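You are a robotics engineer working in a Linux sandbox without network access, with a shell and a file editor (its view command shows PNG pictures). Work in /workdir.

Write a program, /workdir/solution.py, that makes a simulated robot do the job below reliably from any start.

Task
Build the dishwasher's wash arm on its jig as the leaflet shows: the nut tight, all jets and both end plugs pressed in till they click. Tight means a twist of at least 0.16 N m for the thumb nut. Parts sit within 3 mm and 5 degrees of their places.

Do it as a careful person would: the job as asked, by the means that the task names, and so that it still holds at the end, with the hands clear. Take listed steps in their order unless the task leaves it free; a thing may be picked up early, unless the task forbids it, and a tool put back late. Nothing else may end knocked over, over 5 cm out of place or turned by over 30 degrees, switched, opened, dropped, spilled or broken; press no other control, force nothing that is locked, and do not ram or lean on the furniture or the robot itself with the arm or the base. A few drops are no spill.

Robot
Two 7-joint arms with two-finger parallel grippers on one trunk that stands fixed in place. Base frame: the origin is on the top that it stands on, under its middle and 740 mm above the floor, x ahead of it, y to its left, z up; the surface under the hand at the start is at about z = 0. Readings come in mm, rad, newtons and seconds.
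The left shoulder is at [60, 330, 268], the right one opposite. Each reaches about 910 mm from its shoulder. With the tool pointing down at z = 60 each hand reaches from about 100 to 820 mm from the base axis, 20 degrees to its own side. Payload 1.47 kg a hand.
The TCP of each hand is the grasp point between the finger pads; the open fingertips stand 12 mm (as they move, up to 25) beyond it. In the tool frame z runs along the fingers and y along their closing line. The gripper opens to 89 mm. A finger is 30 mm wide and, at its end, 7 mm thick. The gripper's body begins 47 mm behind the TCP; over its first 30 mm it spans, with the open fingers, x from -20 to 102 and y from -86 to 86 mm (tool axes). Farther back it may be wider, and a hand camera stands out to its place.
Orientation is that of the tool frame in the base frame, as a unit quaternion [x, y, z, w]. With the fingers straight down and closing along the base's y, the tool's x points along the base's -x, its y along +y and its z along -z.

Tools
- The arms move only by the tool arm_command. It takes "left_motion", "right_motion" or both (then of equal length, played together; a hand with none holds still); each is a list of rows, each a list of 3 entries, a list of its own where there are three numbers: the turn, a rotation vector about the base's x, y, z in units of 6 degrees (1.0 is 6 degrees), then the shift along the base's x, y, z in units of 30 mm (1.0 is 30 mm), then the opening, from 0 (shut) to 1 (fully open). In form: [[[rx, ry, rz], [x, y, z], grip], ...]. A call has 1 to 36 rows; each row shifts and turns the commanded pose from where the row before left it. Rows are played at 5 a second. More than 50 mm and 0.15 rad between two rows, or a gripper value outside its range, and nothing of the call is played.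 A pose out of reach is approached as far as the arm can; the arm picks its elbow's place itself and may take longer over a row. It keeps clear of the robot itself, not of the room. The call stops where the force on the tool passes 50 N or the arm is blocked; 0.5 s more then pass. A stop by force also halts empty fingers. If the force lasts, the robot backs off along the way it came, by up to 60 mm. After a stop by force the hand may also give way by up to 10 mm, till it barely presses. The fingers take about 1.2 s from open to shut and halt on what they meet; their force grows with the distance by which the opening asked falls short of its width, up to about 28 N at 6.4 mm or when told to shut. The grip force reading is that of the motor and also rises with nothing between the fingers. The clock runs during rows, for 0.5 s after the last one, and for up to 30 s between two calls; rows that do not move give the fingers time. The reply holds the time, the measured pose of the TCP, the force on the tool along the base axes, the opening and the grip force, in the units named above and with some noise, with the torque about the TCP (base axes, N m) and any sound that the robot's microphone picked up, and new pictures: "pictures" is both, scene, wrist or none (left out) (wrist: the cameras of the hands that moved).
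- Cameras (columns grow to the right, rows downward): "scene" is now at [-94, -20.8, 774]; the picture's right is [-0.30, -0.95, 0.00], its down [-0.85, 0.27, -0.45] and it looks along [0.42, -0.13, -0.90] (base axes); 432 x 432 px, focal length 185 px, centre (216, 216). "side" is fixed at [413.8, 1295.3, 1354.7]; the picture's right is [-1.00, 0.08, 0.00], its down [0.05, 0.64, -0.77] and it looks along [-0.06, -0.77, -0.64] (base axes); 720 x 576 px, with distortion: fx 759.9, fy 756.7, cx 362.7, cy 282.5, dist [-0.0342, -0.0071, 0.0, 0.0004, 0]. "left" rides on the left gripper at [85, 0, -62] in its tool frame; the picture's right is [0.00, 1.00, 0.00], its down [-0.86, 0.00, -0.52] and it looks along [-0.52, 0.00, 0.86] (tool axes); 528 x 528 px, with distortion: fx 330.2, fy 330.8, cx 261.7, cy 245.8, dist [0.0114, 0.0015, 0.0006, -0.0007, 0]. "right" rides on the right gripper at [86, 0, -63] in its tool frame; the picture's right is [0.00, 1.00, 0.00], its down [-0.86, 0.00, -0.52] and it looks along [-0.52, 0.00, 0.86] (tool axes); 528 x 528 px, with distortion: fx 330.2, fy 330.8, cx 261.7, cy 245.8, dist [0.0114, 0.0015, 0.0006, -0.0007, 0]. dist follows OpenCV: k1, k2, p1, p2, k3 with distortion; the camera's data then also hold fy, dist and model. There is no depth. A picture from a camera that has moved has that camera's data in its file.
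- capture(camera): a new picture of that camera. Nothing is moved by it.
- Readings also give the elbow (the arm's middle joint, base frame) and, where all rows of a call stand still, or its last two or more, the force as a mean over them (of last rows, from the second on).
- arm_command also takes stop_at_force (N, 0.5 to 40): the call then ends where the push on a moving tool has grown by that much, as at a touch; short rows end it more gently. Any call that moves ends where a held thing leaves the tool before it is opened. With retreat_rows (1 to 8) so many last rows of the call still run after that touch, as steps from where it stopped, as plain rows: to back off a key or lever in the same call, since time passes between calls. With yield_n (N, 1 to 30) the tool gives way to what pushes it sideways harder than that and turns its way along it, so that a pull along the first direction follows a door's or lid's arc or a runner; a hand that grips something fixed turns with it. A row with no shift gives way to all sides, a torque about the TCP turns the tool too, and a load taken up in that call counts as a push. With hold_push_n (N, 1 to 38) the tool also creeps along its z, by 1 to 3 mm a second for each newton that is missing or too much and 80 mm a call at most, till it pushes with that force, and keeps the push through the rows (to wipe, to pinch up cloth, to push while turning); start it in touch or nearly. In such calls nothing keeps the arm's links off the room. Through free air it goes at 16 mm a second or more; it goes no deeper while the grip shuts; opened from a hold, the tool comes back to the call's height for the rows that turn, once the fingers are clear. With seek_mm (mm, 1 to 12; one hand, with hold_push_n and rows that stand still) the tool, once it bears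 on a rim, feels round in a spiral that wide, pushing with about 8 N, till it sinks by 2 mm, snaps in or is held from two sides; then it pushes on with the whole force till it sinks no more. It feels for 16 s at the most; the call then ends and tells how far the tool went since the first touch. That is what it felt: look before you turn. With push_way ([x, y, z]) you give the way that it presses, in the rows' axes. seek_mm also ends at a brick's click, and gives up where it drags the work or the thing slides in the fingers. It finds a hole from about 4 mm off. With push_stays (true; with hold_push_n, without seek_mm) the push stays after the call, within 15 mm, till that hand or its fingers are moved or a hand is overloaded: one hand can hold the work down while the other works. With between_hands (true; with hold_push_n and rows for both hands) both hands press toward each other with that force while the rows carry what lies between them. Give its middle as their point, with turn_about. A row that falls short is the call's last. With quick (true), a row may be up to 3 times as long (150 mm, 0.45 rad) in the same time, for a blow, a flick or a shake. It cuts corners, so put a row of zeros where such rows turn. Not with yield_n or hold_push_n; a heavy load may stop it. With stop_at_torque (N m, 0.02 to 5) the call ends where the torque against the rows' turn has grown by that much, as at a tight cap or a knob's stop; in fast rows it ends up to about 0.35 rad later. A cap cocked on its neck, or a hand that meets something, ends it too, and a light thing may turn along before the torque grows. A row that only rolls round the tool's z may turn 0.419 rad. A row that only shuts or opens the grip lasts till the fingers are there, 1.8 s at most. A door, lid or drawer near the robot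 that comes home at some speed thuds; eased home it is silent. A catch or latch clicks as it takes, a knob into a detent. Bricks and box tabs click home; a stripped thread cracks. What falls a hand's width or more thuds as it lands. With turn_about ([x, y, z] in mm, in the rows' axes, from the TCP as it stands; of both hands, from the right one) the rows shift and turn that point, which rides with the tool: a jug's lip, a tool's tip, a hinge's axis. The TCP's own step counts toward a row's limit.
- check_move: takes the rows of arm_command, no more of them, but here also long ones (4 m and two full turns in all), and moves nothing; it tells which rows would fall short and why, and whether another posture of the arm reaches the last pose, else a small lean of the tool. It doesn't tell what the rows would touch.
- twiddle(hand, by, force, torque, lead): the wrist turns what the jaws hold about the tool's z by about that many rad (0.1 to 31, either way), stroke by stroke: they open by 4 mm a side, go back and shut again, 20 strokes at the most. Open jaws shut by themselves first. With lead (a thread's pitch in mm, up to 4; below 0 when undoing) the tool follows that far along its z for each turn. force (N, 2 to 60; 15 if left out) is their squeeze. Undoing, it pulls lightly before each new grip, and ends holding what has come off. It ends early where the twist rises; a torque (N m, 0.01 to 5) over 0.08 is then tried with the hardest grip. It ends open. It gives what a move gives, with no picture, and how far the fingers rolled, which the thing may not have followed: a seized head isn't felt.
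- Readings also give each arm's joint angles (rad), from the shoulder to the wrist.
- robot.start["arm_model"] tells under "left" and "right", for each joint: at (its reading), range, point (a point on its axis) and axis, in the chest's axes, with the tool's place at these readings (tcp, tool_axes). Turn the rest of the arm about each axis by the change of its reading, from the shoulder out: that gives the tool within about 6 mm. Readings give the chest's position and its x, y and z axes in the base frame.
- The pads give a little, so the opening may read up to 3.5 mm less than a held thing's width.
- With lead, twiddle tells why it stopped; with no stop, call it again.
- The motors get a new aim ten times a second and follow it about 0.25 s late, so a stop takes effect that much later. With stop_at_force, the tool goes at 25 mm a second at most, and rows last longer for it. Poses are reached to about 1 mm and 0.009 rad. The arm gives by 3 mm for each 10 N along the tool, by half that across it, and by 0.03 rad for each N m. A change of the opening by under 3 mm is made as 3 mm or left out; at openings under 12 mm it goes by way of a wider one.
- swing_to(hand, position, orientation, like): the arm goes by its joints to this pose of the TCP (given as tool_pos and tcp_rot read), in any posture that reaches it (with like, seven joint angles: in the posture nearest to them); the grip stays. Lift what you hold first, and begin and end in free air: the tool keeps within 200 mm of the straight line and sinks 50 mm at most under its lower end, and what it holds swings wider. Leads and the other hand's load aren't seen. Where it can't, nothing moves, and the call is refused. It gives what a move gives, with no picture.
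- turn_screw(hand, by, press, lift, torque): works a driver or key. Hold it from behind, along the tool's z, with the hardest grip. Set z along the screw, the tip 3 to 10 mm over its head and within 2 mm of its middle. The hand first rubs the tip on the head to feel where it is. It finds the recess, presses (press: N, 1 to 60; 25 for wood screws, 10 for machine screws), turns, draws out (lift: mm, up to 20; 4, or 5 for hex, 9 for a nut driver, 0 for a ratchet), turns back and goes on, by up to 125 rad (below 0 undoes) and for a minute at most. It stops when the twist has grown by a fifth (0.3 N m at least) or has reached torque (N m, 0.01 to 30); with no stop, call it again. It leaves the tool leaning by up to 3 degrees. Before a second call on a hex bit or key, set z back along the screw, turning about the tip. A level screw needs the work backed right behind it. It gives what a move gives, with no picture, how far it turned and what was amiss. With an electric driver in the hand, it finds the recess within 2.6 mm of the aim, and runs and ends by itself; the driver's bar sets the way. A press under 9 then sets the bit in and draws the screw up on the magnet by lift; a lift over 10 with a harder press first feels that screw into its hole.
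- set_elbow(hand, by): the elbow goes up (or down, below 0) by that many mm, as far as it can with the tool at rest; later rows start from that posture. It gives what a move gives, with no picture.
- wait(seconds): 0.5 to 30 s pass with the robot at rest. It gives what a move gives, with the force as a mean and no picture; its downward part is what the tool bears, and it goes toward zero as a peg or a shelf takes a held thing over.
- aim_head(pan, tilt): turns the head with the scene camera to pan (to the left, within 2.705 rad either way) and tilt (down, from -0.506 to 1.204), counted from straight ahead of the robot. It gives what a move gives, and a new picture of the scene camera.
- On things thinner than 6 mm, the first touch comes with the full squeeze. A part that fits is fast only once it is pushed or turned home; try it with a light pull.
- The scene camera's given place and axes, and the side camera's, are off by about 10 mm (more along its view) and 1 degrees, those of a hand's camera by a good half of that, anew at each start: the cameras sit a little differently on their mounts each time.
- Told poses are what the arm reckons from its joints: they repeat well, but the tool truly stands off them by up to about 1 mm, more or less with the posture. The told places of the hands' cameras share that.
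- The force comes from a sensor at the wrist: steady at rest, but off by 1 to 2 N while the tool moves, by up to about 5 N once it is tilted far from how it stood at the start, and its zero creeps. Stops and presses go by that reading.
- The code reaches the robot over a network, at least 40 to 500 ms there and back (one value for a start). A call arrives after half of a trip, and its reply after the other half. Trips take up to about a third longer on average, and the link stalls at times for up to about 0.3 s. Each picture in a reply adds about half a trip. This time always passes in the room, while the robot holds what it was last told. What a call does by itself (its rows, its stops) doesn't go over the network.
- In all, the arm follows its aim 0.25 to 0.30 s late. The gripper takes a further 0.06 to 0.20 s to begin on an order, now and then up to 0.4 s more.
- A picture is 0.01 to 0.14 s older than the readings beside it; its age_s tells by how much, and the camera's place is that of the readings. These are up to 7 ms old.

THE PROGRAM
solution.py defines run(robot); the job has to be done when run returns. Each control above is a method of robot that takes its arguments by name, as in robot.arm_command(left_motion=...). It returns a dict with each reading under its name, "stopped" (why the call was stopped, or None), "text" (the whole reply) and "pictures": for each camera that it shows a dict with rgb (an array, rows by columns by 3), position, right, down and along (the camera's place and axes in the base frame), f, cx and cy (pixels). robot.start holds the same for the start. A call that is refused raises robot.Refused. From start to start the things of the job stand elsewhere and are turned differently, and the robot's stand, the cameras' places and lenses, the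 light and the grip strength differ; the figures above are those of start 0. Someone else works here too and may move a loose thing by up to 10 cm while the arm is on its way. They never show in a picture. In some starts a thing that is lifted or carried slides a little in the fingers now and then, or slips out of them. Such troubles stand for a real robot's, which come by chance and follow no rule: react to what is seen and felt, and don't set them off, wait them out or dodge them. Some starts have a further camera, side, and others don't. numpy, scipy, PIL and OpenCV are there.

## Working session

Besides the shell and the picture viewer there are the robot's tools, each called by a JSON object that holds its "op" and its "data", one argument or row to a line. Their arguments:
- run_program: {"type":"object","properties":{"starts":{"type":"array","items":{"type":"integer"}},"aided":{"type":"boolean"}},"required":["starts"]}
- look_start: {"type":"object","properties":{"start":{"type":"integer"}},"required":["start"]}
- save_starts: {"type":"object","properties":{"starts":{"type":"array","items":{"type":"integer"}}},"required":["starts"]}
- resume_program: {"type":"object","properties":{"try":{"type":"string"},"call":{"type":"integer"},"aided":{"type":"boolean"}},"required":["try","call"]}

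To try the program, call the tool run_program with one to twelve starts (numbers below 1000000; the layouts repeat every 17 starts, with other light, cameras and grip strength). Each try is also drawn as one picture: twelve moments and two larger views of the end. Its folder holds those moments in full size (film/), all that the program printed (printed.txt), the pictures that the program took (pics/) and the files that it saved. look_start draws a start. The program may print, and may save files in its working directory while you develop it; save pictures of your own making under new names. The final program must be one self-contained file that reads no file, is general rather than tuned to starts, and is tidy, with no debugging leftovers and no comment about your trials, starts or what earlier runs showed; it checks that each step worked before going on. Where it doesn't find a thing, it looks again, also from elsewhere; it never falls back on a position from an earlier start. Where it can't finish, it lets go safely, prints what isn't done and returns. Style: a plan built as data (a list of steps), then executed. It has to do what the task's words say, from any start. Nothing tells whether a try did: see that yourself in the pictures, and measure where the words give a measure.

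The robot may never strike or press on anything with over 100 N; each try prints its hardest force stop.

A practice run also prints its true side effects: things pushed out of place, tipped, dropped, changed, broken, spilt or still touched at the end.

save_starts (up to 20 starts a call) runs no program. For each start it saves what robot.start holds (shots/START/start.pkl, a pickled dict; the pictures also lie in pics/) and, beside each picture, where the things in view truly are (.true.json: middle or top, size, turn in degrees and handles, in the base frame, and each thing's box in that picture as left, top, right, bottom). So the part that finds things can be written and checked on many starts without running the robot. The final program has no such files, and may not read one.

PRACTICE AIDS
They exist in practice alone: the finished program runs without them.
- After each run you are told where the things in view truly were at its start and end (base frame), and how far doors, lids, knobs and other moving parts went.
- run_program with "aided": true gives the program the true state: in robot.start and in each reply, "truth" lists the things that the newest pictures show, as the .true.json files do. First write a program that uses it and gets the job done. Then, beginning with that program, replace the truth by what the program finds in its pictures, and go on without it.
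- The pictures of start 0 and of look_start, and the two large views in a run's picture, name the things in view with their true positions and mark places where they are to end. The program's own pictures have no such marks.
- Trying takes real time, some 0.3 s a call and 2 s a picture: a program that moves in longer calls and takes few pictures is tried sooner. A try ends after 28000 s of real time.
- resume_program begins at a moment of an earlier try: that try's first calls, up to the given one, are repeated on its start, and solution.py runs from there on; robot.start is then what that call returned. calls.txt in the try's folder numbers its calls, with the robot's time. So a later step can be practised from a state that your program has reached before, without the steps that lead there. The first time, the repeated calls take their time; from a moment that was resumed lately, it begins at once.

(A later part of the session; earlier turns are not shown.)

```bash
cd /workdir && cat dev/p1.py
```

```text
"""Builds the dishwasher's wash arm on its jig, as the leaflet shows.

The job is the list PLAN at the end of this file. Everything is found with the two hand
cameras, which are first calibrated on the holes of the wash arm. Lengths are in mm and angles
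in degrees, in the robot's base frame unless said otherwise.
"""
import itertools
from contextlib import suppress
from dataclasses import dataclass, field

import cv2
import numpy as np
from scipy.ndimage import binary_fill_holes, map_coordinates
from scipy.optimize import least_squares
from scipy.spatial.transform import Rotation

# ------------------------------------------------------------------------------------ geometry

UP = np.array([0.0, 0.0, 1.0])
TOOL_DOWN = np.diag([-1.0, 1.0, -1.0])


def unit(v):
    return np.asarray(v, float) / np.linalg.norm(v, axis=-1, keepdims=True)


def wrap(angle):
    return (angle + 180) % 360 - 180


def bearing(v):
    return np.degrees(np.arctan2(v[1], v[0]))


def heading(angle):
    return np.array([np.cos(np.radians(angle)), np.sin(np.radians(angle)), 0.0])


def level_distance(a, b):
    return np.linalg.norm((a - b)[:2])


def corner_angle(a, b, opposite):
    """The angle between the sides a and b of a triangle."""
    cosine = (a * a + b * b - opposite * opposite) / (2 * a * b)
    return np.degrees(np.arccos(np.clip(cosine, -1, 1)))


def turn(rotvec):
    return Rotation.from_rotvec(np.radians(rotvec)).as_matrix()


def turn_onto(a, b):
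    """The smallest rotation that takes direction a to direction b."""
    axis = np.cross(a, b)
    size = np.linalg.norm(axis)
    if size < 1e-9:
        return np.eye(3) if np.dot(a, b) > 0 else turn(180 * unit(np.cross(a, [0.6, 0.8, 0.01])))
    return turn(axis / size * np.degrees(np.arctan2(size, np.dot(a, b))))


def attitude(yaw, pitch=0.0, roll=0.0):
    """A tool orientation. At yaw 0 the camera looks along +x; pitch swings the fingers there."""
    return Rotation.from_euler("ZYX", [yaw, -pitch, roll], degrees=True).as_matrix() @ TOOL_DOWN


def angles(R):
    """The yaw, pitch and roll of a tool orientation."""
    return Rotation.from_matrix(R @ TOOL_DOWN).as_euler("ZYX", degrees=True) * [1, -1, 1]


class Pose:
    """A position p and a rotation matrix R. Calling it carries points out of its frame."""

    def __init__(self, p=(0, 0, 0), R=np.eye(3)):
        self.p, self.R = np.array(p, float), np.array(R, float)

    def __call__(self, points):
        return np.asarray(points, float) @ self.R.T + self.p

    def __mul__(self, other):
        return Pose(self(other.p), self.R @ other.R)

    def inverse(self):
        return Pose(-self.R.T @ self.p, self.R.T)

    def shifted(self, shift):
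        return Pose(self.p + shift, self.R)

    def at_height(self, z):
        return Pose([*self.p[:2], z], self.R)

    def swing_to(self, other):
        return Rotation.from_matrix(other.R @ self.R.T).as_rotvec(degrees=True)

    def toward(self, other, share):
        swing = turn(share * self.swing_to(other))
        return Pose(self.p + share * (other.p - self.p), swing @ self.R)

    def error_to(self, other):
        """The distance and the angle to another pose."""
        return np.linalg.norm(other.p - self.p), np.linalg.norm(self.swing_to(other))

    @property
    def axis(self):
        return self.R[:, 2]

    @property
    def stance(self):
        """The tilt of its axis to the nearest quarter turn: 0 is upright, 180 is upside down."""
        return 90 * round(np.degrees(np.arccos(np.clip(self.axis[2], -1, 1))) / 90)

    @property
    def lying(self):
        return self.stance == 90


def flat_pose(x, y, z, yaw):
    return Pose([x, y, z], turn(yaw * UP))


def disc(radius, z=0.0):
    """Points round a level circle."""
    around = np.linspace(0, 2 * np.pi, 32, endpoint=False)
    return np.array([radius * np.cos(around), radius * np.sin(around), np.full(32, z)]).T


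def level_grid(middle, half, step):
    """A square of points round a point, at its height."""
    ticks = np.arange(-half, half + 1, step)
    return np.stack(np.meshgrid(middle[0] + ticks, middle[1] + ticks, [middle[2]]), -1)[:, :, 0]


def corners(low, high):
    return np.array(list(itertools.product(*zip(low, high))), float)


def box_points(low, high, spacing):
    """Points all over the faces of a box."""
    ticks = [np.linspace(a, b, int(abs(b - a) / spacing) + 2) for a, b in zip(low, high)]
    grid = np.stack(np.meshgrid(*ticks), -1).reshape(-1, 3)
    return grid[(np.isclose(grid, low) | np.isclose(grid, high)).any(1)]


class Solid:
    """An obstacle: a box between two corners in a frame, widened in x and y by a radius."""

    def __init__(self, frame, low, high, radius=0.0):
        self.local = frame.inverse()
        self.middle, self.half = np.add(low, high) / 2, np.abs(np.subtract(high, low)) / 2
        self.radius = radius
        rim = disc(radius)[::2] if radius else np.zeros((1, 3))
        box = np.unique(box_points(low, high, 80), axis=0)
        self.hull = frame(box[:, None] + rim).reshape(-1, 3)
        self.low, self.high = self.hull.min(0), self.hull.max(0)

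    def distance(self, points):
        """The distance of each point from it, below zero inside."""
        q = np.abs(self.local(points) - self.middle) - self.half
        side = (np.linalg.norm(np.maximum(q[:, :2], 0), axis=1)
                + np.minimum(q[:, :2].max(1), 0) - self.radius)
        return (np.hypot(np.maximum(side, 0), np.maximum(q[:, 2], 0))
                + np.minimum(np.maximum(side, q[:, 2]), 0))


def post(frame, radius, bottom, top):
    return Solid(frame, (0, 0, bottom), (0, 0, top), radius)


def clearance(points, solids, enough=25.0):
    """The least distance from the points to the solids, up to `enough`."""
    points = points[np.argsort(points[:, 2])]
    lows, highs = np.minimum.accumulate(points), np.maximum.accumulate(points)
    for solid in solids:
        last = points[:, 2].searchsorted(solid.high[2] + enough) - 1
        if last >= 0 and max(*(lows[last] - solid.high), *(solid.low - highs[last])) < enough:
            enough = min(enough, solid.distance(points[:last + 1]).min())
    return enough


# ----------------------------------------------------------------------------------- the things

@dataclass(frozen=True)
class Kind:
    """A turned part. Its frame has z along its axis and the origin on the face that bears."""
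    name: str
    colour: str
    radius: float
    height: float
    top_radius: float
    taper: float = 0.0
    stem_radius: float = 0.0
    stem: float = 0.0

    def pieces(self):
        """The corners of its convex pieces."""
        head = [(self.radius, 0), (self.radius, self.height - self.taper),
                (self.top_radius, self.height)]
        stem = [(self.stem_radius, -self.stem), (self.stem_radius, 0)]
        return [np.concatenate([disc(r, z) for r, z in profile])
                for profile in ([head, stem] if self.stem else [head])]

    @property
    def middle(self):
        return (self.height - self.stem) / 2 * UP


RING = Kind("bearing ring", "brown", 15.4, 9, 15.4)
NUT = Kind("thumb nut", "green", 17.0, 18, 17.0)
BLUE_JET = Kind("blue jet", "blue", 8.5, 16, 4.5, 4, 4.2, 10)
ORANGE_JET = Kind("orange jet", "orange", 10.5, 16, 6.5, 4, 5.8, 10)
PLUG = Kind("end plug", "black", 10.4, 21, 8.9, 1.5, 5.6, 12)
WASH_ARM = Kind("wash arm", "steel", 27, 24, 27)
JETS = (BLUE_JET, ORANGE_JET)

# The wash arm and the jig have their long side along their y.
# ARM_HOLES gives each hole's radius by its y, and ARM_WIDTHS the half width out to a y.
ARM_END = 190.0
ARM_HOLES = {0: 6.3, 42: 4.6, -42: 4.6, 77: 4.6, -77: 4.6, 112: 4.6, -112: 4.6,
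             152: 6.3, -152: 6.3}
ARM_WIDTHS = ((70, 27), (110, 23), (ARM_END, 19))
PLATE_TOP, COLLAR_TOP, COLLAR_RADIUS = 10.0, 30.0, 19.0
PLATE = ((-40, -160, 0), (40, 160, PLATE_TOP))
SPINDLE_SHOULDER, SPINDLE_TOP = 71.5, 84.0
ARM_SEAT = COLLAR_TOP + RING.height
ARM_TOP = ARM_SEAT + WASH_ARM.height
NUT_SEAT = ARM_TOP + RING.height
TRAY_TOP, TRAY_RIM = 16.0, 24.0
HOLED_LEVELS = (TRAY_TOP, ARM_TOP)


@dataclass(eq=False)
class Part:
    """A part that is "loose", "fitted" or "lost"; a lost one keeps the pose where it was last."""
    kind: Kind
    pose: Pose = None
    state: str = "lost"
    tried_grasps: list = field(default_factory=list)
    pressed_home: int = 0

    @property
    def middle(self):
        return self.pose(self.kind.middle)

    @property
    def upset(self):
        """Whether it must be turned over before it can be fitted."""
        return self.pose.stance != (90 if self.kind is PLUG else 0)

    @property
    def askew(self):
        """Whether it is the wash arm, lying flat neither on the work top nor on the jig."""
        height = min(abs(self.pose.p[2] - level) for level in (0, ARM_SEAT))
        return self.kind is WASH_ARM and (height > 2 or self.pose.axis[2] < 0.9995)

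    def is_at(self, seat, across, along):
        """Whether it is on a seat, within some distances across and along the seat's axis."""
        x, y, z = seat.inverse()(self.pose.p)
        return np.hypot(x, y) < across and abs(z) < along and abs(self.pose.axis @ seat.axis) > 0.9

    def distance_to(self, solid):
        return solid.distance(self.middle[None])[0]

    def solids(self):
        kind = self.kind
        if kind is WASH_ARM:
            return [Solid(self.pose, (-w, -y, 0), (w, y, kind.height)) for y, w in ARM_WIDTHS]
        return [post(self.pose, kind.radius, 0, kind.height),
                post(self.pose, kind.stem_radius, -kind.stem, 0)]

    def points(self):
        """Points on its surface, in its own frame."""
        if self.kind is WASH_ARM:
            return np.concatenate([box_points((-w, -y, 0), (w, y, self.kind.height), 12)
                                   for y, w in ARM_WIDTHS])
        return np.concatenate(self.kind.pieces())[::2]


def jig_solids(jig):
    """The jig's plate, collar, spindle and two cradles."""
    solids = [Solid(jig, *PLATE), post(jig, COLLAR_RADIUS, 0, COLLAR_TOP),
              post(jig, 6, 0, SPINDLE_TOP)]
    for end in (-1, 1):
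        solids.append(Solid(jig, (-25, 125 * end, 0), (25, 145 * end, ARM_SEAT)))
        solids += [Solid(jig, (17 * s, 125 * end, 0), (25 * s, 145 * end, 56)) for s in (-1, 1)]
    return solids


def wall_solid(jig):
    """The work top ends at a wall, beyond the jets' tray."""
    return Solid(jig, (-700, -600, 0), (700, -465, 900))


def leaflet_solids(foot):
    """The leaflet's printed part, its blank lower edge and its stand.

    `foot` is the middle of the lower edge, with x pointing back.
    """
    sheet = foot * Pose(R=turn([0, 27, 0]))
    boxes = ((sheet, 0, 25, 30, 300), (sheet, 0, 25, 0, 30), (foot, 135, 200, 0, 265),
             (foot, 70, 200, 0, 120))
    return [Solid(frame, (front, -213, bottom), (back, 213, top))
            for frame, front, back, bottom, top in boxes]


SHOULDERS = {"left": np.array([60.0, 330.0, 0.0]), "right": np.array([60.0, -330.0, 0.0])}
WORK_TOP = Solid(Pose(), (-300, -900, -80), (1100, 900, 0))
ROBOT_SOLIDS = [Solid(Pose(), (-60, -29, 0), (80, 29, 102)), post(Pose(), 57, 0, 20),
                Solid(Pose(), (-150, -30, 0), (30, 30, 750)),
                *(post(Pose(p), 66, 0, 330) for p in SHOULDERS.values())]


def fingertip(opening):
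    """How far the fingertips stand beyond the TCP."""
    return np.interp(opening, [0, 18, 31, 44, 62, 89], [24.3, 25.3, 25.1, 23.8, 20.6, 12.4])


def finger_boxes(opening):
    """The corners of the boxes that make up both fingers, in the tool frame."""
    h, tip = opening / 2, fingertip(opening)
    finger = [(15, h + 7, tip - 14, tip), (15, h + 12, tip - 38, tip - 14),
              (15, h + 20, tip - 52, tip - 38), (17, h + 33, tip - 60, tip - 52),
              (17, h + 43, tip - 67, tip - 60), (20, min(h + 52, 86), tip - 95, tip - 67)]
    return [((-x, side * h, z0), (x, side * y, z1)) for x, y, z0, z1 in finger for side in (-1, 1)]


HAND_BOXES = (((-20, -52, -77), (37, 52, -47)), ((-38, -52, -170), (38, 52, -77)),
              ((-58, -25, -115), (-38, 25, -78)), ((70, -15, -75), (104, 15, -55)),
              ((38, -16, -125), (70, 16, -75)), ((70, -15, -102), (116, 15, -75)),
              ((-48, -48, -300), (48, 48, -170)))
HAND_POINTS = np.concatenate([box_points(*box, 11) for box in HAND_BOXES])


def gripper_points(opening):
    """Points on the fingers, the hand, its camera and the wrist, in the tool frame."""
    return np.concatenate([HAND_POINTS] + [box_points(*box, 7) for box in finger_boxes(opening)])
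```

```bash
cd /workdir && cat dev/p2.py
```

```text
# --------------------------------------------------------------------------------------- motion

FULL_OPENING = 88.8
REACH = 730.0
SHOULDER_HEIGHT, UPPER_ARM, FOREARM = 268.0, 298.0, 351.0
WRIST_OFFSET, WRIST_TO_TCP = 76.0, 247.0
UPPER_ARM_KINK, FOREARM_KINK = 10.2, 12.7
GIVE = np.array([0.15, 0.15, 0.3])  # mm for each newton, along the tool's axes
PRESS_FORCE = 33.0
ROW_SHIFT, ROW_TURN, MOST_ROWS = 30, 6, 36
CAMERA, LINE_OF_SIGHT = np.array([85.0, 0.0, -62.0]), unit([-0.52, 0.0, 0.86])


class Trouble(Exception):
    """Something did not go as planned; the step may be tried again."""


class DeadEnd(Trouble):
    """Trouble that another try would not mend."""


def viewpoint(point, distance, yaw, pitch):
    """The tool pose from which the hand's camera looks at a point."""
    R = attitude(yaw, pitch)
    return Pose(point - R @ (CAMERA + distance * LINE_OF_SIGHT), R)


class Hand:
    """One arm with its gripper. Moves are reckoned from the measured pose and then checked."""

    def __init__(self, robot, side, readings):
        self.robot, self.side, self.readings = robot, side, readings
        self.shoulder, self.outward = SHOULDERS[side], np.sign(SHOULDERS[side][1])
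        self.opening = FULL_OPENING
        self.mount = np.zeros(6)  # how the camera sits off its told place
        self.part, self.hold = None, None  # what is held, and its pose in the tool frame
        self.clicked = False
        self.rest_force = np.zeros(3)

    def reading(self, name):
        return np.array(self.readings[f"{self.side}_{name}"], float)

    @property
    def pose(self):
        rotation = Rotation.from_quat(self.reading("tcp_rot"))
        return Pose(self.reading("tool_pos"), rotation.as_matrix())

    @property
    def width(self):
        return float(self.reading("gripper_width"))

    @property
    def load(self):
        """The force that has come onto the tool since it was last in free air."""
        return self.reading("contact_force") - self.rest_force

    def twist(self, pose):
        """The wrist's turn in a pose, from 0 at one end of its travel to 360 at the other."""
        return (angles(pose.R)[0] - bearing(pose.p - self.shoulder)) % 360

    def span(self, point):
        return level_distance(point, self.shoulder)

    def posture(self, pose):
        """The joint angles, elbow and wrist with which the arm reaches a pose, its plane upright.

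        The angles are those of the right arm; on the left, every other joint counts the other way.
        """
        shoulder = self.shoulder + SHOULDER_HEIGHT * UP
        flange = pose.p - WRIST_TO_TCP * pose.axis - shoulder
        forearm = turn_onto(UP, heading(bearing(flange)))
        for _ in range(3):
            offset = unit(np.cross(pose.axis, np.cross(forearm[:, 2], pose.axis)))
            wrist = flange - WRIST_OFFSET * offset
            reach = np.linalg.norm(wrist)
            slope = np.degrees(np.arccos(wrist[2] / reach))
            lean = slope - corner_angle(UPPER_ARM, reach, FOREARM)
            dip = slope + corner_angle(FOREARM, reach, UPPER_ARM) + FOREARM_KINK
            forearm = Rotation.from_euler("ZY", [bearing(wrist), dip], degrees=True).as_matrix()
        swivel, bend, roll = Rotation.from_matrix(forearm.T @ pose.R).as_euler("ZYZ", degrees=True)
        elbow = UPPER_ARM * turn(lean * forearm[:, 1]) @ UP
        lean -= UPPER_ARM_KINK
        joints = np.array([bearing(wrist), lean, 0, dip - lean, swivel, bend, wrap(roll + 180)])
        return joints, shoulder + elbow, shoulder + wrist

    def strain(self, pose):
        """Positive where the elbow would lean far back, the arm fold up or the wrist flip."""
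        (swing, lean, _, fold, swivel, bend, _), _, _ = self.posture(pose)
        most_lean = np.interp(swing * self.outward, [10, 30], [37, 52])
        return 5 * max(-lean - most_lean, fold - 177, 2 * (15 - bend), abs(swivel) - 120)

    def forearm(self, pose):
        return np.linspace(*self.posture(pose)[1:], 8)

    @property
    def elbow_out(self):
        """How far the elbow sticks out sideways while it is not ahead of the shoulder."""
        x, y, _ = self.reading("elbow") - self.shoulder
        return y * self.outward - max(x, 0)

    def order(self, control, **arguments):
        """Calls a control of the robot and notes its readings, a click and a slip."""
        try:
            reply = getattr(self.robot, control)(**arguments)
        except self.robot.Refused as refusal:
            raise Trouble(f"the robot refused: {refusal}") from refusal
        self.readings.update(reply)
        self.clicked |= "snap" in reply["text"]
        if self.part and "left the tool" in (reply["stopped"] or ""):
            raise Trouble(f"the {self.part_with('lost').kind.name} slipped out")
        return reply

    def part_with(self, state):
        """Notes that the held part is no longer held, and returns it."""
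        part, self.part = self.part, None
        part.pose, part.state = self.pose * self.hold, state
        return part

    def play(self, rows, **options):
        for first in range(0, len(rows), MOST_ROWS):
            motion = {f"{self.side}_motion": rows[first:first + MOST_ROWS]}
            reply = self.order("arm_command", **motion, **options)
            if reply["stopped"]:
                break
        return reply

    def row(self, shift=(0, 0, 0), swing=(0, 0, 0)):
        return [[float(a) / ROW_TURN for a in swing], [float(a) / ROW_SHIFT for a in shift],
                self.opening / FULL_OPENING]

    def rows(self, poses):
        return [self.row(b.p - a.p, a.swing_to(b)) for a, b in zip([self.pose] + poses, poses)]

    def path(self, stations, step=45.0, unwind=True):
        """Poses through the stations. With `unwind` the wrist turns the way its travel allows."""
        poses, here = [], self.pose
        wrist = np.degrees(self.reading("joint angles")[6]) * self.outward
        twist = wrist + 180 + wrap(self.twist(here) - wrist - 180)
        for there in stations:
            change = wrap(self.twist(there) - twist)
            if unwind and not -8 < twist + change < 368:
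                change = self.twist(there) - twist
            sweep = wrap(bearing(there.p - self.shoulder) - bearing(here.p - self.shoulder))
            start, end = angles(here.R), angles(there.R)
            end[0] = start[0] + change + sweep
            count = int(max(np.linalg.norm(there.p - here.p) / step,
                            np.linalg.norm(end - start) / 8)) + 1
            poses += [Pose(here.p + (there.p - here.p) * k, attitude(*(start + (end - start) * k)))
                      for k in np.arange(1, count + 1) / count]
            here, twist = there, twist + change
        return poses

    def can_follow(self, poses):
        rows = self.rows(poses[:-1][::len(poses) // 34 + 1] + poses[-1:])
        try:
            reply = self.robot.check_move(**{f"{self.side}_motion": rows})
        except self.robot.Refused:
            return False
        return "fall short" not in reply["text"]

    def follow(self, poses):
        """Moves through some poses. If it is stopped, it backs off along them."""
        way = [self.pose] + poses
        stopped = self.play(self.rows(poses) + [self.row()])["stopped"]
        if stopped:
            reached = np.argmin([sum(self.pose.error_to(pose)) for pose in way])
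            self.play(self.rows(self.path(way[reached::-1][:3], 20, unwind=False)))
            raise Trouble(f"the {self.side} hand was stopped: {stopped}")

    def go(self, goal, within=2.5):
        """Moves straight to a pose in free air and corrects until it is there."""
        for _ in range(5):
            distance, swing = self.pose.error_to(goal)
            if distance <= within and swing <= 0.7 * within:
                return
            aim = goal if distance > 3 else self.pose.toward(goal, 0.65)
            self.follow(self.path([aim], unwind=False))
        distance, swing = self.pose.error_to(goal)
        if distance > within + 2 or swing > 2.5:
            raise Trouble(f"the {self.side} hand did not reach its goal")

    def straighten(self):
        """Brings the elbow back over the line from shoulder to hand, clear of the room."""
        here, mirror = self.pose, -self.outward
        like = np.radians(self.posture(here)[0]) * [mirror, 1, mirror, 1, mirror, 1, mirror]
        change = np.abs(like - self.reading("joint angles"))
        if change[2] > 0.3 and (change.max() < 1.2 or here.p[2] > 250):
            with suppress(Trouble):
                self.order("swing_to", hand=self.side, position=here.p.tolist(),
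                           orientation=Rotation.from_matrix(here.R).as_quat().tolist(),
                           like=like.tolist())

    def shift(self, shift, step=45.0, **options):
        count = int(np.linalg.norm(shift) / step) + 1
        return self.play([self.row(np.asarray(shift) / count)] * count + [self.row()], **options)

    def feel(self, shift, force=5.0, step=4.0):
        """Moves slowly out of free air until it touches. Returns whether it did."""
        self.clicked, self.rest_force = False, self.reading("contact_force")
        return bool(self.shift(shift, step, stop_at_force=force)["stopped"])

    def press(self, goal, way, rim=np.inf):
        """Pushes toward a pose ever harder, straight and without side load, until it clicks.

        Gives up early if it is held up farther off than `rim`. Returns how far short it stays.
        """
        give = goal.R @ np.diag(GIVE) @ goal.R.T
        for _ in range(14):
            force, gap = self.load, (goal.p - self.pose.p) @ way
            push = -force @ way
            if self.clicked or gap < -6 or push > (12 if gap > rim else PRESS_FORCE):
                break
            step = give @ (min(12, PRESS_FORCE + 4 - push) * way + 0.7 * (force + push * way))
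            if self.play([self.row(step, 0.7 * self.pose.swing_to(goal))])["stopped"]:
                break
        self.shift(give @ self.load)
        return gap

    def seek(self, way, force, radius):
        """Feels round for a hole while it pushes along a way."""
        self.play([self.row()] * 3, hold_push_n=force, seek_mm=radius, push_way=way.tolist())

    def jaws(self, opening):
        self.opening = float(np.clip(opening, 0, FULL_OPENING))
        self.play([self.row()] * 3)

    def look(self):
        picture = self.robot.capture(camera=self.side)["pictures"][self.side]
        return View(picture, self.pose, self.width, self.mount)

    def body(self):
        """Points on the hand and on what it holds, in the tool frame."""
        points = gripper_points(self.width if self.part else self.opening)
        return np.concatenate([points, self.hold(self.part.points())]) if self.part else points
```

```bash
cd /workdir && cat dev/p3.py
```

```text
# --------------------------------------------------------------------------------------- vision

def brush(radius):
    return cv2.getStructuringElement(cv2.MORPH_ELLIPSE, (2 * radius + 1, 2 * radius + 1))


class View:
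    """A picture from a hand's camera, balanced so that the work top is white."""

    def __init__(self, picture, tool, width, mount):
        u, _, vt = np.linalg.svd(np.array([picture[k] for k in ("right", "down", "along")]).T)
        self.told, self.tool = Pose(picture["position"], u @ vt), tool
        self.focal = np.array([picture["f"], picture.get("fy", picture["f"])])
        self.centre = np.array([picture["cx"], picture["cy"]]) - 0.5
        self.lens = np.array(picture.get("dist", np.zeros(5)), float)
        rgb = cv2.GaussianBlur(picture["rgb"].astype(np.float32), (0, 0), 0.8)
        grey = rgb.mean(2)
        low, high = np.percentile(grey, [60, 90])
        rgb /= np.median(rgb[(grey >= low) & (grey <= high)], 0)
        red, green, blue = np.moveaxis(rgb, 2, 0)
        self.light = rgb.mean(2)
        self.warmth = (red - blue) / (3 * self.light + 0.15)
        self.greenness = (green - (red + blue) / 2) / (3 * self.light + 0.15)
        self.ground = cv2.morphologyEx(self.light, cv2.MORPH_CLOSE, np.ones((71, 71), np.uint8))
        boxes = finger_boxes(width) + [((-20, -52, -70), (37, 52, -47))]
        self.gripper = [tool(corners(*box)) for box in boxes]
        self.remount(mount)

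    def remount(self, mount):
        """Corrects the camera's told place by a shift and a turn in its own axes."""
        self.camera = self.told * Pose(mount[:3], turn(mount[3:6]))
        self.local = self.camera.inverse()
        self.calibrated = mount.any()

    @property
    def fingers(self):
        """The pixels that the hand itself covers."""
        return self.paint(self.gripper, 4 if self.calibrated else 16)

    def distort(self, flat):
        k1, k2, p1, p2, k3 = self.lens
        x, y = np.clip(flat[..., 0], -1.2, 1.2), np.clip(flat[..., 1], -1.2, 1.2)
        r = x * x + y * y
        radial = r * (k1 + r * (k2 + r * k3))
        return np.stack([x * radial + 2 * p1 * x * y + p2 * (r + 2 * x * x),
                         y * radial + p1 * (r + 2 * y * y) + 2 * p2 * x * y], -1)

    def project(self, points):
        q = self.local(points)
        flat = q[..., :2] / np.maximum(q[..., 2:], 5)
        return (flat + self.distort(flat)) * self.focal + self.centre

    def on_level(self, pixels, z):
        """Where the rays through the pixels meet a level plane."""
        flat = seen = (np.asarray(pixels, float) - self.centre) / self.focal
        for _ in range(4):
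            flat = seen - self.distort(flat)
        ray = np.concatenate([flat, np.ones_like(flat[..., :1])], -1) @ self.camera.R.T
        return self.camera.p + ray * (z - self.camera.p[2]) / np.minimum(ray[..., 2:], -0.05)

    def area(self, pixels, middle, z):
        """The area that a patch of pixels covers on a level plane."""
        spot, right, down = self.on_level(middle + [[0, 0], [1, 0], [0, 1]], z)
        return pixels.sum() * np.linalg.norm(np.cross(right - spot, down - spot))

    def paint(self, pieces, grow=0):
        """The pixels that convex pieces cover."""
        mask = np.zeros(self.light.shape, np.uint8)
        for piece in pieces:
            ahead = piece[self.local(piece)[:, 2] > 5]
            if len(ahead):
                hull = cv2.convexHull(np.round(self.project(ahead) * 4).astype(np.int32))
                cv2.fillConvexPoly(mask, hull, 1, shift=2)
        return cv2.dilate(mask, brush(grow)) > 0

    def shows(self, pixels, hidden):
        """Which of the pixels lie in the picture and are not hidden."""
        limit = np.array(hidden.shape[::-1]) - 4
        column, row = np.clip(np.round(pixels), 0, limit).astype(int).T
        return ((pixels > 3) & (pixels < limit)).all(-1) & ~hidden[row, column]

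    def evidence(self, colour):
        """An image that is positive on things of this colour."""
        if colour == "black":
            coloured = np.maximum(np.abs(self.warmth) - 0.075, self.greenness - 0.065)
            return 0.41 - self.light / np.maximum(self.ground, 0.7) - 20 * np.maximum(coloured, 0)
        return {"blue": np.minimum(-self.warmth - 0.135, 0.2 - 4 * self.greenness),
                "orange": self.warmth - 0.2, "brown": self.warmth - 0.075,
                "green": self.greenness - 0.065}[colour]


def blobs(mask, smallest):
    """The box (left, top, width, height), middle and pixels of each patch in a mask."""
    _, labels, stats, middles = cv2.connectedComponentsWithStats(mask.astype(np.uint8))
    return [(stats[k, :4], middles[k], labels == k)
            for k in range(1, len(stats)) if stats[k, 4] >= smallest]


def outline(view, pieces, pose):
    """Points of a model that lie on its outline in a view, with the outward normals there."""
    flats = [view.project(pose(piece)).astype(np.float32) for piece in pieces]
    hulls = [cv2.convexHull(flat, returnPoints=False)[:, 0] for flat in flats]
    anchors, normals = [], []
    for piece, flat, hull in zip(pieces, flats, hulls):
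        others = [f[h] for f, h in zip(flats, hulls) if f is not flat]
        for a, b in zip(hull, np.roll(hull, -1)):
            edge = flat[b] - flat[a]
            normal = np.array([edge[1], -edge[0]]) / (np.linalg.norm(edge) + 1e-6)
            normal *= np.sign(normal @ (flat[a] - flat.mean(0)))
            count = min(int(np.linalg.norm(edge) / 3) + 1, 30)
            for k in (np.arange(count) + 0.5) / count:
                pixel = tuple(map(float, flat[a] + k * edge))
                if all(cv2.pointPolygonTest(other, pixel, True) < -1.5 for other in others):
                    anchors.append(piece[a] + k * (piece[b] - piece[a]))
                    normals.append(normal)
    return np.reshape(anchors, (-1, 3)), np.reshape(normals, (-1, 2))


def visible_outline(view, pieces, pose, hidden):
    """The points of an outline that can be seen, their pixels and normals, and the full count."""
    anchors, normals = outline(view, pieces, pose)
    pixels = view.project(pose(anchors))
    seen = view.shows(pixels + 2 * normals, hidden) & view.shows(pixels - 2 * normals, hidden)
    return anchors[seen], pixels[seen], normals[seen], len(anchors)


def sample(image, pixels):
    return map_coordinates(image, [pixels[..., 1], pixels[..., 0]], order=1, mode="nearest")


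def steepest_fall(image, pixels, normals, reach):
    """Along each normal, the nearby point where the image falls most steeply."""
    steps = np.arange(-reach - 1, reach + 1.01, 0.25)
    values = sample(image, pixels[:, None] + steps[None, :, None] * normals[:, None])
    fall = values[:, :-8] - values[:, 8:]
    peak = np.maximum(fall - 0.7 * fall.max(1, keepdims=True), 0) + 1e-9
    peak *= np.abs(np.arange(fall.shape[1]) - fall.argmax(1)[:, None]) <= 5
    return pixels + normals * (peak @ steps[4:-4] / peak.sum(1))[:, None]


def fit_outline(sights, pieces, pose_of, start, reaches=(4, 2, 2), spread=30.0):
    """Fits a model to the edges in some views.

    Each sight is a view, an image that is high inside the model, and the pixels to ignore.
    `pose_of` gives the model's pose for some values, which begin at `start` and are expected
    within `spread` of zero. Returns the values and the share of the outline that agrees.
    """
    values, agreement = np.array(start, float), 0.0
    for reach in reaches:
        marks, total = [], 0
        for view, image, hidden in sights:
            pose = pose_of(values)
            anchors, pixels, normals, count = visible_outline(view, pieces, pose, hidden)
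            total += count
            if len(anchors) >= 6:
                marks.append((view, anchors, normals, steepest_fall(image, pixels, normals, reach)))
        if not marks:
            return values, 0.0

        def misfit(x):
            trial, blur = pose_of(x[:-1]), x[-1]
            gaps = [((view.project(trial(anchors)) - edges) * normals).sum(1) + blur
                    for view, anchors, normals, edges in marks]
            return np.concatenate(gaps + [x[:-1] / spread, x[-1:]])

        result = least_squares(misfit, [*values, 0], loss="cauchy", f_scale=0.8, max_nfev=25)
        values = result.x[:-1]
        agreement = (np.abs(result.fun[:-len(result.x)]) < 1.0).sum() / total
    return values, agreement


def sight_hole(view, pose, radius):
    """The true middle of a dark hole that is expected in the xy plane of a pose, or None."""
    values, agreement = fit_outline([(view, -view.light, view.fingers)], [disc(radius)],
                                    lambda x: pose * Pose([*x, 0]), [0, 0], (3, 2))
    return pose([*values, 0]) if agreement > 0.7 else None


# The wash arm is known by its row of holes.

def hole_pose(arm, y):
    return arm * Pose([0, y, WASH_ARM.height])


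def dark_spots(view, top, least_area, least_fill):
    """The places at a height of the dark patches that may be holes, in the order of their y."""
    dark = (view.light < 0.55 * view.ground) & ~view.fingers
    spots = [view.on_level(middle, top) for (_, _, width, height), middle, pixels in blobs(dark, 15)
             if least_area < view.area(pixels, middle, top) < 230
             and pixels.sum() > least_fill * width * height]
    return np.reshape(sorted(spots, key=lambda spot: spot[1]), (-1, 3))


def find_hole_row(view, top, near=None, askew=False):
    """Looks for the row of holes at about a height.

    Returns the pose of its middle and the spot of each hole seen. A row that is `askew` may
    look stretched and warped.
    """
    if askew:
        spots, stretch = dark_spots(view, top, 15, 0.35), 0.25
    else:
        spots, stretch = dark_spots(view, top, 30, 0.55), 0.06 if view.calibrated else 0.18
    ys, warps = np.array(sorted(ARM_HOLES)), np.linspace(-0.2, 0.2, 9) if askew else [0]
    row, seen, best = None, {}, 3.4 if near else 6.0
    for (a, b), (first, last) in itertools.product(itertools.combinations(spots, 2),
                                                   itertools.combinations(ys, 2)):
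        misfit = abs(np.linalg.norm(b - a) / (last - first) - 1)
        shares = (ys - first) / (last - first)
        for warp in warps if last - first >= 100 and misfit < stretch else ():
            holes = a + np.outer(shares * (1 + warp) / (1 + warp * shares), b - a)
            gaps = np.linalg.norm(holes[:, None] - spots, axis=2)
            score = np.maximum(1 - (gaps.min(1) / 4) ** 2, 0).sum() - misfit
            stray = level_distance(holes[4], near.p) if near else 0
            if score > best and stray < (20 if view.calibrated else 30):
                sign = -1 if near and near.R[:, 1] @ (b - a) < 0 else 1
                row, best = flat_pose(*holes[4], bearing(sign * (b - a)) - 90), score
                seen = {sign * y: spots[gap.argmin()] for y, gap in zip(ys, gaps) if gap.min() < 4}
    return row, seen


def find_wash_arm(view, level, near=None):
    """The pose of the wash arm if it lies flat at a level, and the pixel of each hole seen."""
    row, spots = find_hole_row(view, level + WASH_ARM.height, near)
    middles = {y: sight_hole(view, Pose(spot), ARM_HOLES[y]) for y, spot in spots.items()}
    seen = {y: view.project(middle) for y, middle in middles.items() if middle is not None}
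    return (row.at_height(level), seen) if len(seen) >= 3 else (None, {})


def find_wash_arm_askew(view):
    """The pose of the wash arm if it leans on something or stands on its edge, or None."""
    row, spots = find_hole_row(view, 40, askew=True)
    if len(spots) < 7:
        return None

    def pose_of(x):
        return row * Pose(x[:3], turn([x[3], 0, x[4]]))

    def holes_seen(face):
        middles = [sight_hole(view, face * Pose([0, y, 0]), ARM_HOLES[y]) for y in spots]
        return sum(middle is not None for middle in middles)

    holes, pixels = [[0, y, 0] for y in spots], view.project(list(spots.values()))
    fit = least_squares(lambda x: (view.project(pose_of(x)(holes)) - pixels).ravel(), np.zeros(5))
    face = pose_of(fit.x)
    if abs(face.p[2] - WASH_ARM.radius) < 3:
        sideways = 90 * np.sign(face.inverse()(view.camera.p)[0])
        face = max(face, face * Pose(R=turn([0, sideways, 0])), key=holes_seen)
    return face * Pose(-WASH_ARM.height * UP) if np.abs(fit.fun).max() < 1.5 else None


def adjust(sightings, arm, mount, free_mount):
    """Fits the wash arm's pose, and the camera's mount if it is free, to the holes seen.

    Returns the pose, the mount and the typical misfit in pixels.
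    """
    def unpack(x):
        return (flat_pose(*(arm.p + x[:3]), bearing(arm.R[:, 0]) + x[3]),
                x[4:] if free_mount else mount)

    def misfit(x):
        pose, mounted = unpack(x)
        parts = [x[2:3] * (1.5 if free_mount else 20), x[4:7] / 30, x[7:] / 3]
        for view, seen in sightings:
            view.remount(mounted)
            holes = pose([[0, y, WASH_ARM.height] for y in seen])
            parts.append((view.project(holes) - list(seen.values())).ravel())
        return np.concatenate(parts)

    start = np.concatenate([np.zeros(4), mount if free_mount else []])
    best = least_squares(misfit, start, loss="soft_l1", f_scale=0.5).x
    return *unpack(best), np.percentile(np.abs(misfit(best)), 75)


# The jig is a dark plate with a bright collar in its middle.

COLLAR_FACE = np.concatenate([disc(COLLAR_RADIUS, z) for z in (COLLAR_TOP - 0.5, COLLAR_TOP)])
SPINDLE = np.concatenate([disc(7, z) for z in (COLLAR_TOP, SPINDLE_TOP)])


def find_plate(views, around):
    """The rough pose of the jig's plate from several views of the place round a point, or None."""
    grid, offsets = level_grid([*around[:2], PLATE_TOP], 400, 2.0), level_grid([0, 0, 0], 180, 2.0)
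    votes, count = np.zeros((2, *grid.shape[:2]), np.float32)
    for view in views:
        pixels = view.project(grid.reshape(-1, 3))
        seen = view.shows(pixels, view.fingers).reshape(votes.shape)
        light = sample(view.light, pixels).reshape(votes.shape)
        votes += seen * np.where(light < 0.42, 1, -1)
        count += seen
    votes /= np.maximum(count, 1)
    found = []
    for yaw in range(-90, 90, 3):
        x, y, _ = np.abs(np.moveaxis(offsets @ turn(yaw * UP), 2, 0))
        plate = (x < 40) & (y < 160) & (np.hypot(x, y) > 28)
        border = (x < 54) & (y < 174) & ((x > 44) | (y > 164))
        scores = cv2.filter2D(votes, -1, np.float32(plate / plate.sum() - border / 5000))
        _, score, _, (column, row) = cv2.minMaxLoc(scores)
        found.append((score, flat_pose(*grid[row, column, :2], 0, yaw)))
    score, pose = max(found, key=lambda pair: pair[0])
    return pose if score >= 0.9 else None


def find_jig(views, around):
    """The jig's pose, with its direction from the plate and its place from the collar, or None."""
    rough = find_plate(views, around)
    if rough is None:
        return None

    def plate_pose(x):
        return rough * flat_pose(x[0], x[1], 0, x[2])

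    sights = [(view, -view.light, view.fingers) for view in views]
    jig = plate_pose(fit_outline(sights, [corners(*PLATE)], plate_pose, [0, 0, 0], (8, 4, 2))[0])
    sights = [(view, view.light, view.fingers | view.paint([jig(SPINDLE)], 1)) for view in views]
    moved, agreement = fit_outline(sights, [COLLAR_FACE], lambda x: jig * Pose(x), [0, 0, 0])
    return jig * Pose(moved) if agreement > 0.3 else None


# The leaflet is known by its pictures of a blue and an orange jet, which stand side by side.

ICON_HEIGHT, ICON_GAP = 116.0, 79.5
BLUE_ICON = np.array([59.0, 135.0, 0.0])


def icons(view, colour):
    """The places of the whole patches of a colour that have the size of a jet's picture."""
    rim = np.pad(view.fingers[2:-2, 2:-2], 2, constant_values=True)
    return [view.on_level(middle, ICON_HEIGHT)
            for (_, _, width, height), middle, pixels in blobs(view.evidence(colour) > 0.03, 60)
            if pixels.sum() > 0.55 * width * height and not (pixels & rim).any()
            and 200 < view.area(pixels, middle, ICON_HEIGHT) < 600]


def find_leaflet(views, arm):
    """The pose of the middle of the lower edge of the leaflet behind the wash arm, or None."""
    found = []
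    for view in views:
        for blue, orange in itertools.product(icons(view, "blue"), icons(view, "orange")):
            yaw = wrap(bearing(blue - orange) - 90)
            foot = blue - turn(yaw * UP) @ BLUE_ICON
            behind_arm = foot[0] - arm.p[0] > 120 and abs(foot[1] - arm.p[1]) < 300
            if abs(np.linalg.norm(blue - orange) - ICON_GAP) < 9 and abs(yaw) < 35 and behind_arm:
                found.append([*foot[:2], 0, yaw])
    return flat_pose(*np.median(found, 0)) if found else None


# Small parts are known by their colour and outline.

def resting_poses(kind, level):
    """The ways in which a part can rest at a level, each with a handicap if it is unusual."""
    poses = [Pose((level + kind.stem) * UP)]
    if kind is not RING:
        poses.append(Pose((level + kind.height) * UP, turn([180, 0, 0])))
    if kind in JETS and level in HOLED_LEVELS:
        poses.append(Pose(level * UP))
    poses += [Pose((level + kind.radius) * UP, turn_onto(UP, heading(yaw)))
              for yaw in range(0, 180 if kind is RING else 360, 15)]
    return [(pose, 0.08 * (Part(kind, pose).upset and kind not in JETS)) for pose in poses]


def best_of_each_stance(ranked, count):
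    """The first few of each stance from a list whose entries begin with a pose."""
    return [entry for stance in (0, 90, 180)
            for entry in [entry for entry in ranked if entry[0].stance == stance][:count]]


def pieces_in_sight(kind, pose):
    """The pieces of a part, without the stem if that is down a hole."""
    in_hole = pose.stance == 0 and any(abs(pose.p[2] - level) < 3 for level in HOLED_LEVELS)
    return kind.pieces()[:1] if in_hole else kind.pieces()


class Scan:
    """The pixels of a view that have the colour of one kind of part.

    What lies on the `ignored` solids does not count; the `screens` may hide a lower part.
    """

    def __init__(self, view, kind, ignored, screens):
        self.view, self.kind, self.image = view, kind, view.evidence(kind.colour)
        self.blind = view.fingers | view.paint([s.hull for s in ignored], 2)
        mask = cv2.morphologyEx(np.uint8((self.image > 0) & ~self.blind), cv2.MORPH_OPEN, brush(1))
        self.mask = binary_fill_holes(mask) & ~self.blind
        self.cover = np.zeros(mask.shape, np.float32)
        for solid in sorted(screens, key=lambda solid: solid.high[2]):
            self.cover[view.paint([solid.hull], 2)] = solid.high[2]

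    def hidden(self, height):
        """The pixels that tell nothing about a part whose middle is at a height."""
        return self.blind | ((self.cover > height) & ~self.mask)

    def silhouette(self, pose, grow=0):
        return self.view.paint([pose(piece) for piece in pieces_in_sight(self.kind, pose)], grow)

    def size(self, point):
        """The part's radius in pixels, were it at a point."""
        return self.view.focal[0] * self.kind.radius / max(self.view.local(point)[2], 20)

    def match(self, pose):
        """How well the pixels agree with a part in a pose, and the share of it in sight."""
        middle = pose(self.kind.middle)
        pixel, size = self.view.project(middle), self.size(middle)
        if (pixel < size).any() or (pixel > np.array(self.mask.shape[::-1]) - size).any():
            return 0.0, 0.0
        model = self.silhouette(pose)
        shown = model & ~self.hidden(middle[2])
        around = np.zeros(model.shape, np.uint8)
        cv2.circle(around, tuple(map(int, pixel)), int(2.8 * size), 1, -1)
        either = shown | (self.mask & (around > 0))
        return (np.count_nonzero(shown & self.mask) / (np.count_nonzero(either) + 1),
                np.count_nonzero(shown) / (np.count_nonzero(model) + 1))

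    def guesses(self, levels):
        """For each patch of a fitting size, the resting poses that cover it best."""
        for (left, top, width, height), middle, pixels in blobs(self.mask, 50):
            size = self.size(self.view.on_level(middle, 10))
            too_warm = self.kind is RING and np.median(self.view.warmth[pixels]) > 0.3
            cut_off = pixels[[0, -1]].any() or pixels[:, [0, -1]].any()
            if too_warm or cut_off or not 1 < max(width, height) / size < 7:
                continue
            margin, play = int(3 * size) + 4, int(size) + 1
            window = np.s_[max(top - margin, 0):top + height + margin,
                           max(left - margin, 0):left + width + margin]
            trials = []
            for level in levels(lambda z: self.view.on_level(middle, z)):
                votes = np.where(pixels, 1, np.where(self.hidden(level + 4), 0, -1))
                votes = np.float32(np.pad(votes[window], play))
                for pose, handicap in resting_poses(self.kind, level):
                    model = self.silhouette(self.placed(pose, middle))[window]
                    scores = cv2.matchTemplate(votes, np.float32(model), cv2.TM_CCORR)
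                    best = middle + cv2.minMaxLoc(scores)[3] - play
                    trials.append((self.placed(pose, best), handicap))
            trials.sort(key=lambda trial: -self.match(trial[0])[0])
            yield from best_of_each_stance(trials, 3)

    def placed(self, pose, pixel):
        """A pose, slid on its level until the part's middle shows at a pixel."""
        middle = pose(self.kind.middle)
        return pose.shifted(self.view.on_level(pixel, middle[2]) - middle)

    def marking(self, pose):
        """Between -1 and 1: whether the face in sight looks right; 0 if that cannot be told.

        A jet has a dark nozzle on top, and the nut has a steel boss underneath.
        """
        view, top = self.view, pose * Pose(self.kind.height * UP)
        facing = unit(view.camera.p - top.p) @ pose.axis
        if self.match(pose)[1] < 0.7:
            return 0.0
        if self.kind in JETS and facing > 0.4:
            inner, outer, around = (sample(view.light, view.project(top(disc(radius))))
                                    for radius in (0.5, 1.2, 3.3))
            return np.clip(10 * (0.87 - min(*inner, *outer) / np.percentile(around, 15)), -1, 1)
        if self.kind is NUT and abs(facing) > 0.3:
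            face = top if facing > 0 else pose
            return np.mean(np.sign(facing * sample(self.image, view.project(face(disc(7))))))
        return 0.0


def joint_match(scans, pose):
    """The match of a pose over several scans, each weighted by how much of the part it shows."""
    matches, shares = np.array([scan.match(pose) for scan in scans]).T
    return matches @ shares ** 2 / max(shares @ shares, 0.4)


def refine(scans, rough):
    """Fits a resting pose to the edges in the scans.

    Returns it, and a bonus for the details that bear it out: its markings, or for a black part
    a crisp outline, which a shadow does not have.
    """
    kind = scans[0].kind
    pieces = pieces_in_sight(kind, rough)

    def pose_of(x):
        return Pose(rough.p + [x[0], x[1], 0], turn(x[2] * rough.lying * UP) @ rough.R)

    sights = [(scan.view, scan.image, scan.hidden(rough(kind.middle)[2]))
              for scan in scans if scan.match(rough)[1] > 0.3]
    pose = pose_of(fit_outline(sights, pieces, pose_of, [0, 0, 0])[0])
    if kind is not PLUG:
        return pose, 0.15 * np.mean([scan.marking(pose) for scan in scans])
    crisp = []
    for view, image, hidden in sights:
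        _, pixels, normals, _ = visible_outline(view, pieces, pose, hidden)
        near, far = (sample(image, pixels - k * normals) - sample(image, pixels + k * normals)
                     for k in (1.5, 4.5))
        crisp += list(near > 0.5 * far + 0.02)
    return pose, 0.6 * np.mean(crisp or [0])


def find_parts(scans, levels, expected=()):
    """The parts that the scans agree on, as (match, pose), the best match first.

    `levels` tells the surfaces along a line of sight. Poses that are `expected` are preferred,
    and a single scan, which cannot tell heights, keeps to their heights.
    """
    kind, found = scans[0].kind, []
    guesses = [(pose, -0.05) for pose in expected]
    for pose, handicap in itertools.chain(*(scan.guesses(levels) for scan in scans)):
        rises = [abs(pose.p[2] - other.p[2]) for other in expected
                 if np.linalg.norm(pose.p - other.p) < 25 and pose.axis @ other.axis > 0.85]
        if rises and min(rises) < 2:
            guesses.append((pose, -0.05))
        elif not rises or len(scans) > 1:
            guesses.append((pose, handicap))
    while guesses:
        rated = [(pose, handicap, joint_match(scans, pose) - handicap)
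                 for pose, handicap in guesses]
        rated.sort(key=lambda rating: -rating[2])
        leader, _, best = rated[0]
        if best < 0.5:
            break
        close = [(pose, handicap) for pose, handicap, score in rated
                 if score > best - 0.25 and np.linalg.norm(pose.p - leader.p) < 30]
        close.sort(key=lambda guess: guess[0] not in expected)
        rivals = []
        for rough, handicap in best_of_each_stance(close, 3):
            pose, bonus = refine(scans, rough)
            rivals.append((joint_match(scans, pose) + bonus - handicap, pose))
        pose = max(rivals, key=lambda rival: rival[0])[1]
        found.append((joint_match(scans, pose), pose))
        for scan in scans:
            explained = scan.silhouette(pose, 3)
            scan.blind, scan.mask = scan.blind | explained, scan.mask & ~explained
        guesses = [(pose, handicap) for pose, handicap, score in rated[1:] if score > 0.3]
    return sorted(found, key=lambda pair: -pair[0])
```

```bash
cd /workdir && grep -n '!!\|orange' runs/029_start48/log.txt | cut -c1-200 | tail -60; ls runs/029_start48/*.pkl | tail -40 | xargs -n1 basename | tr '\n' ' '
```

```text
725:found orange jet 1 0.50[ 390.3 -426.2   16. ]
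726:sight orange jet [ 390.3 -426.2   16. ] ax[ 0. -0. -1.] dNone err[-2.7 -1.2  0. ] tilt180 yaw-98.0
733:found orange jet 2 0.85[ 393.7 -424.6   16. ]
734:sight orange jet [ 393.7 -424.6   16. ] ax[ 0. -0. -1.] d[3.4 1.6 0. ] err[0.7 0.4 0. ] tilt180 yaw-98.0
736:!! orange jet at -152 mm: the orange jet is out of reach
743:found orange jet 1
744:sight orange jet None
753:found orange jet 1
754:sight orange jet None
762:found orange jet 1 0.52[ 390.2 -426.2   16. ]
763:sight orange jet [ 390.2 -426.2   16. ] ax[ 0. -0. -1.] dNone err[-2.8 -1.2  0. ] tilt180 yaw-98.0
772:found orange jet 2 0.91[ 392.9 -424.2   16. ]
773:sight orange jet [ 392.9 -424.2   16. ] ax[ 0. -0. -1.] d[2.6 2.  0. ] err[-0.1  0.8  0. ] tilt180 yaw-98.0
776:!! orange jet at -152 mm: the orange jet is out of reach
782:found orange jet 1
783:sight orange jet None
791:found orange jet 1
792:sight orange jet None
799:found orange jet 1 0.52[ 390.1 -426.3   16. ]
800:sight orange jet [ 390.1 -426.3   16. ] ax[ 0. -0. -1.] dNone err[-2.9 -1.3  0. ] tilt180 yaw-98.0
807:found orange jet 2 0.89[ 391.8 -423.9   16. ]
808:sight orange jet [ 391.8 -423.9   16. ] ax[ 0. -0. -1.] d[1.7 2.4 0. ] err[-1.2  1.1  0. ] tilt180 yaw-98.0
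810:!! orange jet at -152 mm: the orange jet is out of reach
817:found orange jet 1
818:sight orange jet None
826:found orange jet 1
827:sight orange jet None
834:found orange jet 1 0.57[ 390.4 -426.1   16. ]
835:sight orange jet [ 390.4 -426.1   16. ] ax[ 0. -0. -1.] dNone err[-2.6 -1.1  0. ] tilt180 yaw-98.0
842:found orange jet 2 0.87[ 392.3 -424.3   16. ]
843:sight orange jet [ 392.3 -424.3   16. ] ax[ 0. -0. -1.] d[1.9 1.8 0. ] err[-0.7  0.7  0. ] tilt180 yaw-98.0
845:!! orange jet at -152 mm: the orange jet is out of reach
852:found orange jet 1
853:sight orange jet None
861:found orange jet 1
862:sight orange jet None
869:found orange jet 1 0.50[ 390.  -425.9   16. ]
870:sight orange jet [ 390.  -425.9   16. ] ax[ 0. -0. -1.] dNone err[-3.  -0.9  0. ] tilt180 yaw-98.0
877:found orange jet 2 0.86[ 392.9 -424.2   16. ]
878:sight orange jet [ 392.9 -424.2   16. ] ax[ 0. -0. -1.] d[3.  1.6 0. ] err[-0.1  0.8  0. ] tilt180 yaw-98.0
880:!! orange jet at -152 mm: the orange jet is out of reach
887:found orange jet 1
888:sight orange jet None
896:found orange jet 1
897:sight orange jet None
904:found orange jet 1 0.50[ 389.9 -426.    16. ]
905:sight orange jet [ 389.9 -426.    16. ] ax[ 0. -0. -1.] dNone err[-3.1 -1.   0. ] tilt180 yaw-98.0
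912:found orange jet 2 0.84[ 393.4 -424.7   16. ]
913:sight orange jet [ 393.4 -424.7   16. ] ax[ 0. -0. -1.] d[3.5 1.3 0. ] err[0.4 0.3 0. ] tilt180 yaw-98.0
915:!! orange jet at -152 mm: the orange jet is out of reach
922:found orange jet 1
923:sight orange jet None
932:found orange jet 1
933:sight orange jet None
941:found orange jet 1 0.49[ 391.  -425.6   10. ]
942:sight orange jet [ 391.  -425.6   10. ] ax[0. 0. 1.] dNone err[-2.  -0.6  0. ] tilt180 yaw-98.0
951:found orange jet 2 0.87[ 393.5 -424.7   16. ]
952:sight orange jet [ 393.5 -424.7   16. ] ax[ 0. -0. -1.] d[2.6 0.9 6. ] err[0.5 0.3 0. ] tilt180 yaw-98.0
955:!! orange jet at -152 mm: the orange jet is out of reach
956:!! Not done: orange jet at -152 mm, end plug at 190 mm, end plug at -190 mm
v643.pkl v652.pkl v660.pkl v664.pkl v668.pkl v677.pkl v685.pkl v692.pkl v696.pkl v700.pkl v709.pkl v718.pkl v726.pkl v732.pkl v736.pkl v745.pkl v753.pkl v760.pkl v764.pkl v768.pkl v777.pkl v785.pkl v792.pkl v796.pkl v800.pkl v809.pkl v817.pkl v824.pkl v828.pkl v832.pkl v841.pkl v849.pkl v856.pkl v860.pkl v864.pkl v873.pkl v882.pkl v890.pkl v896.pkl v900.pkl 
```

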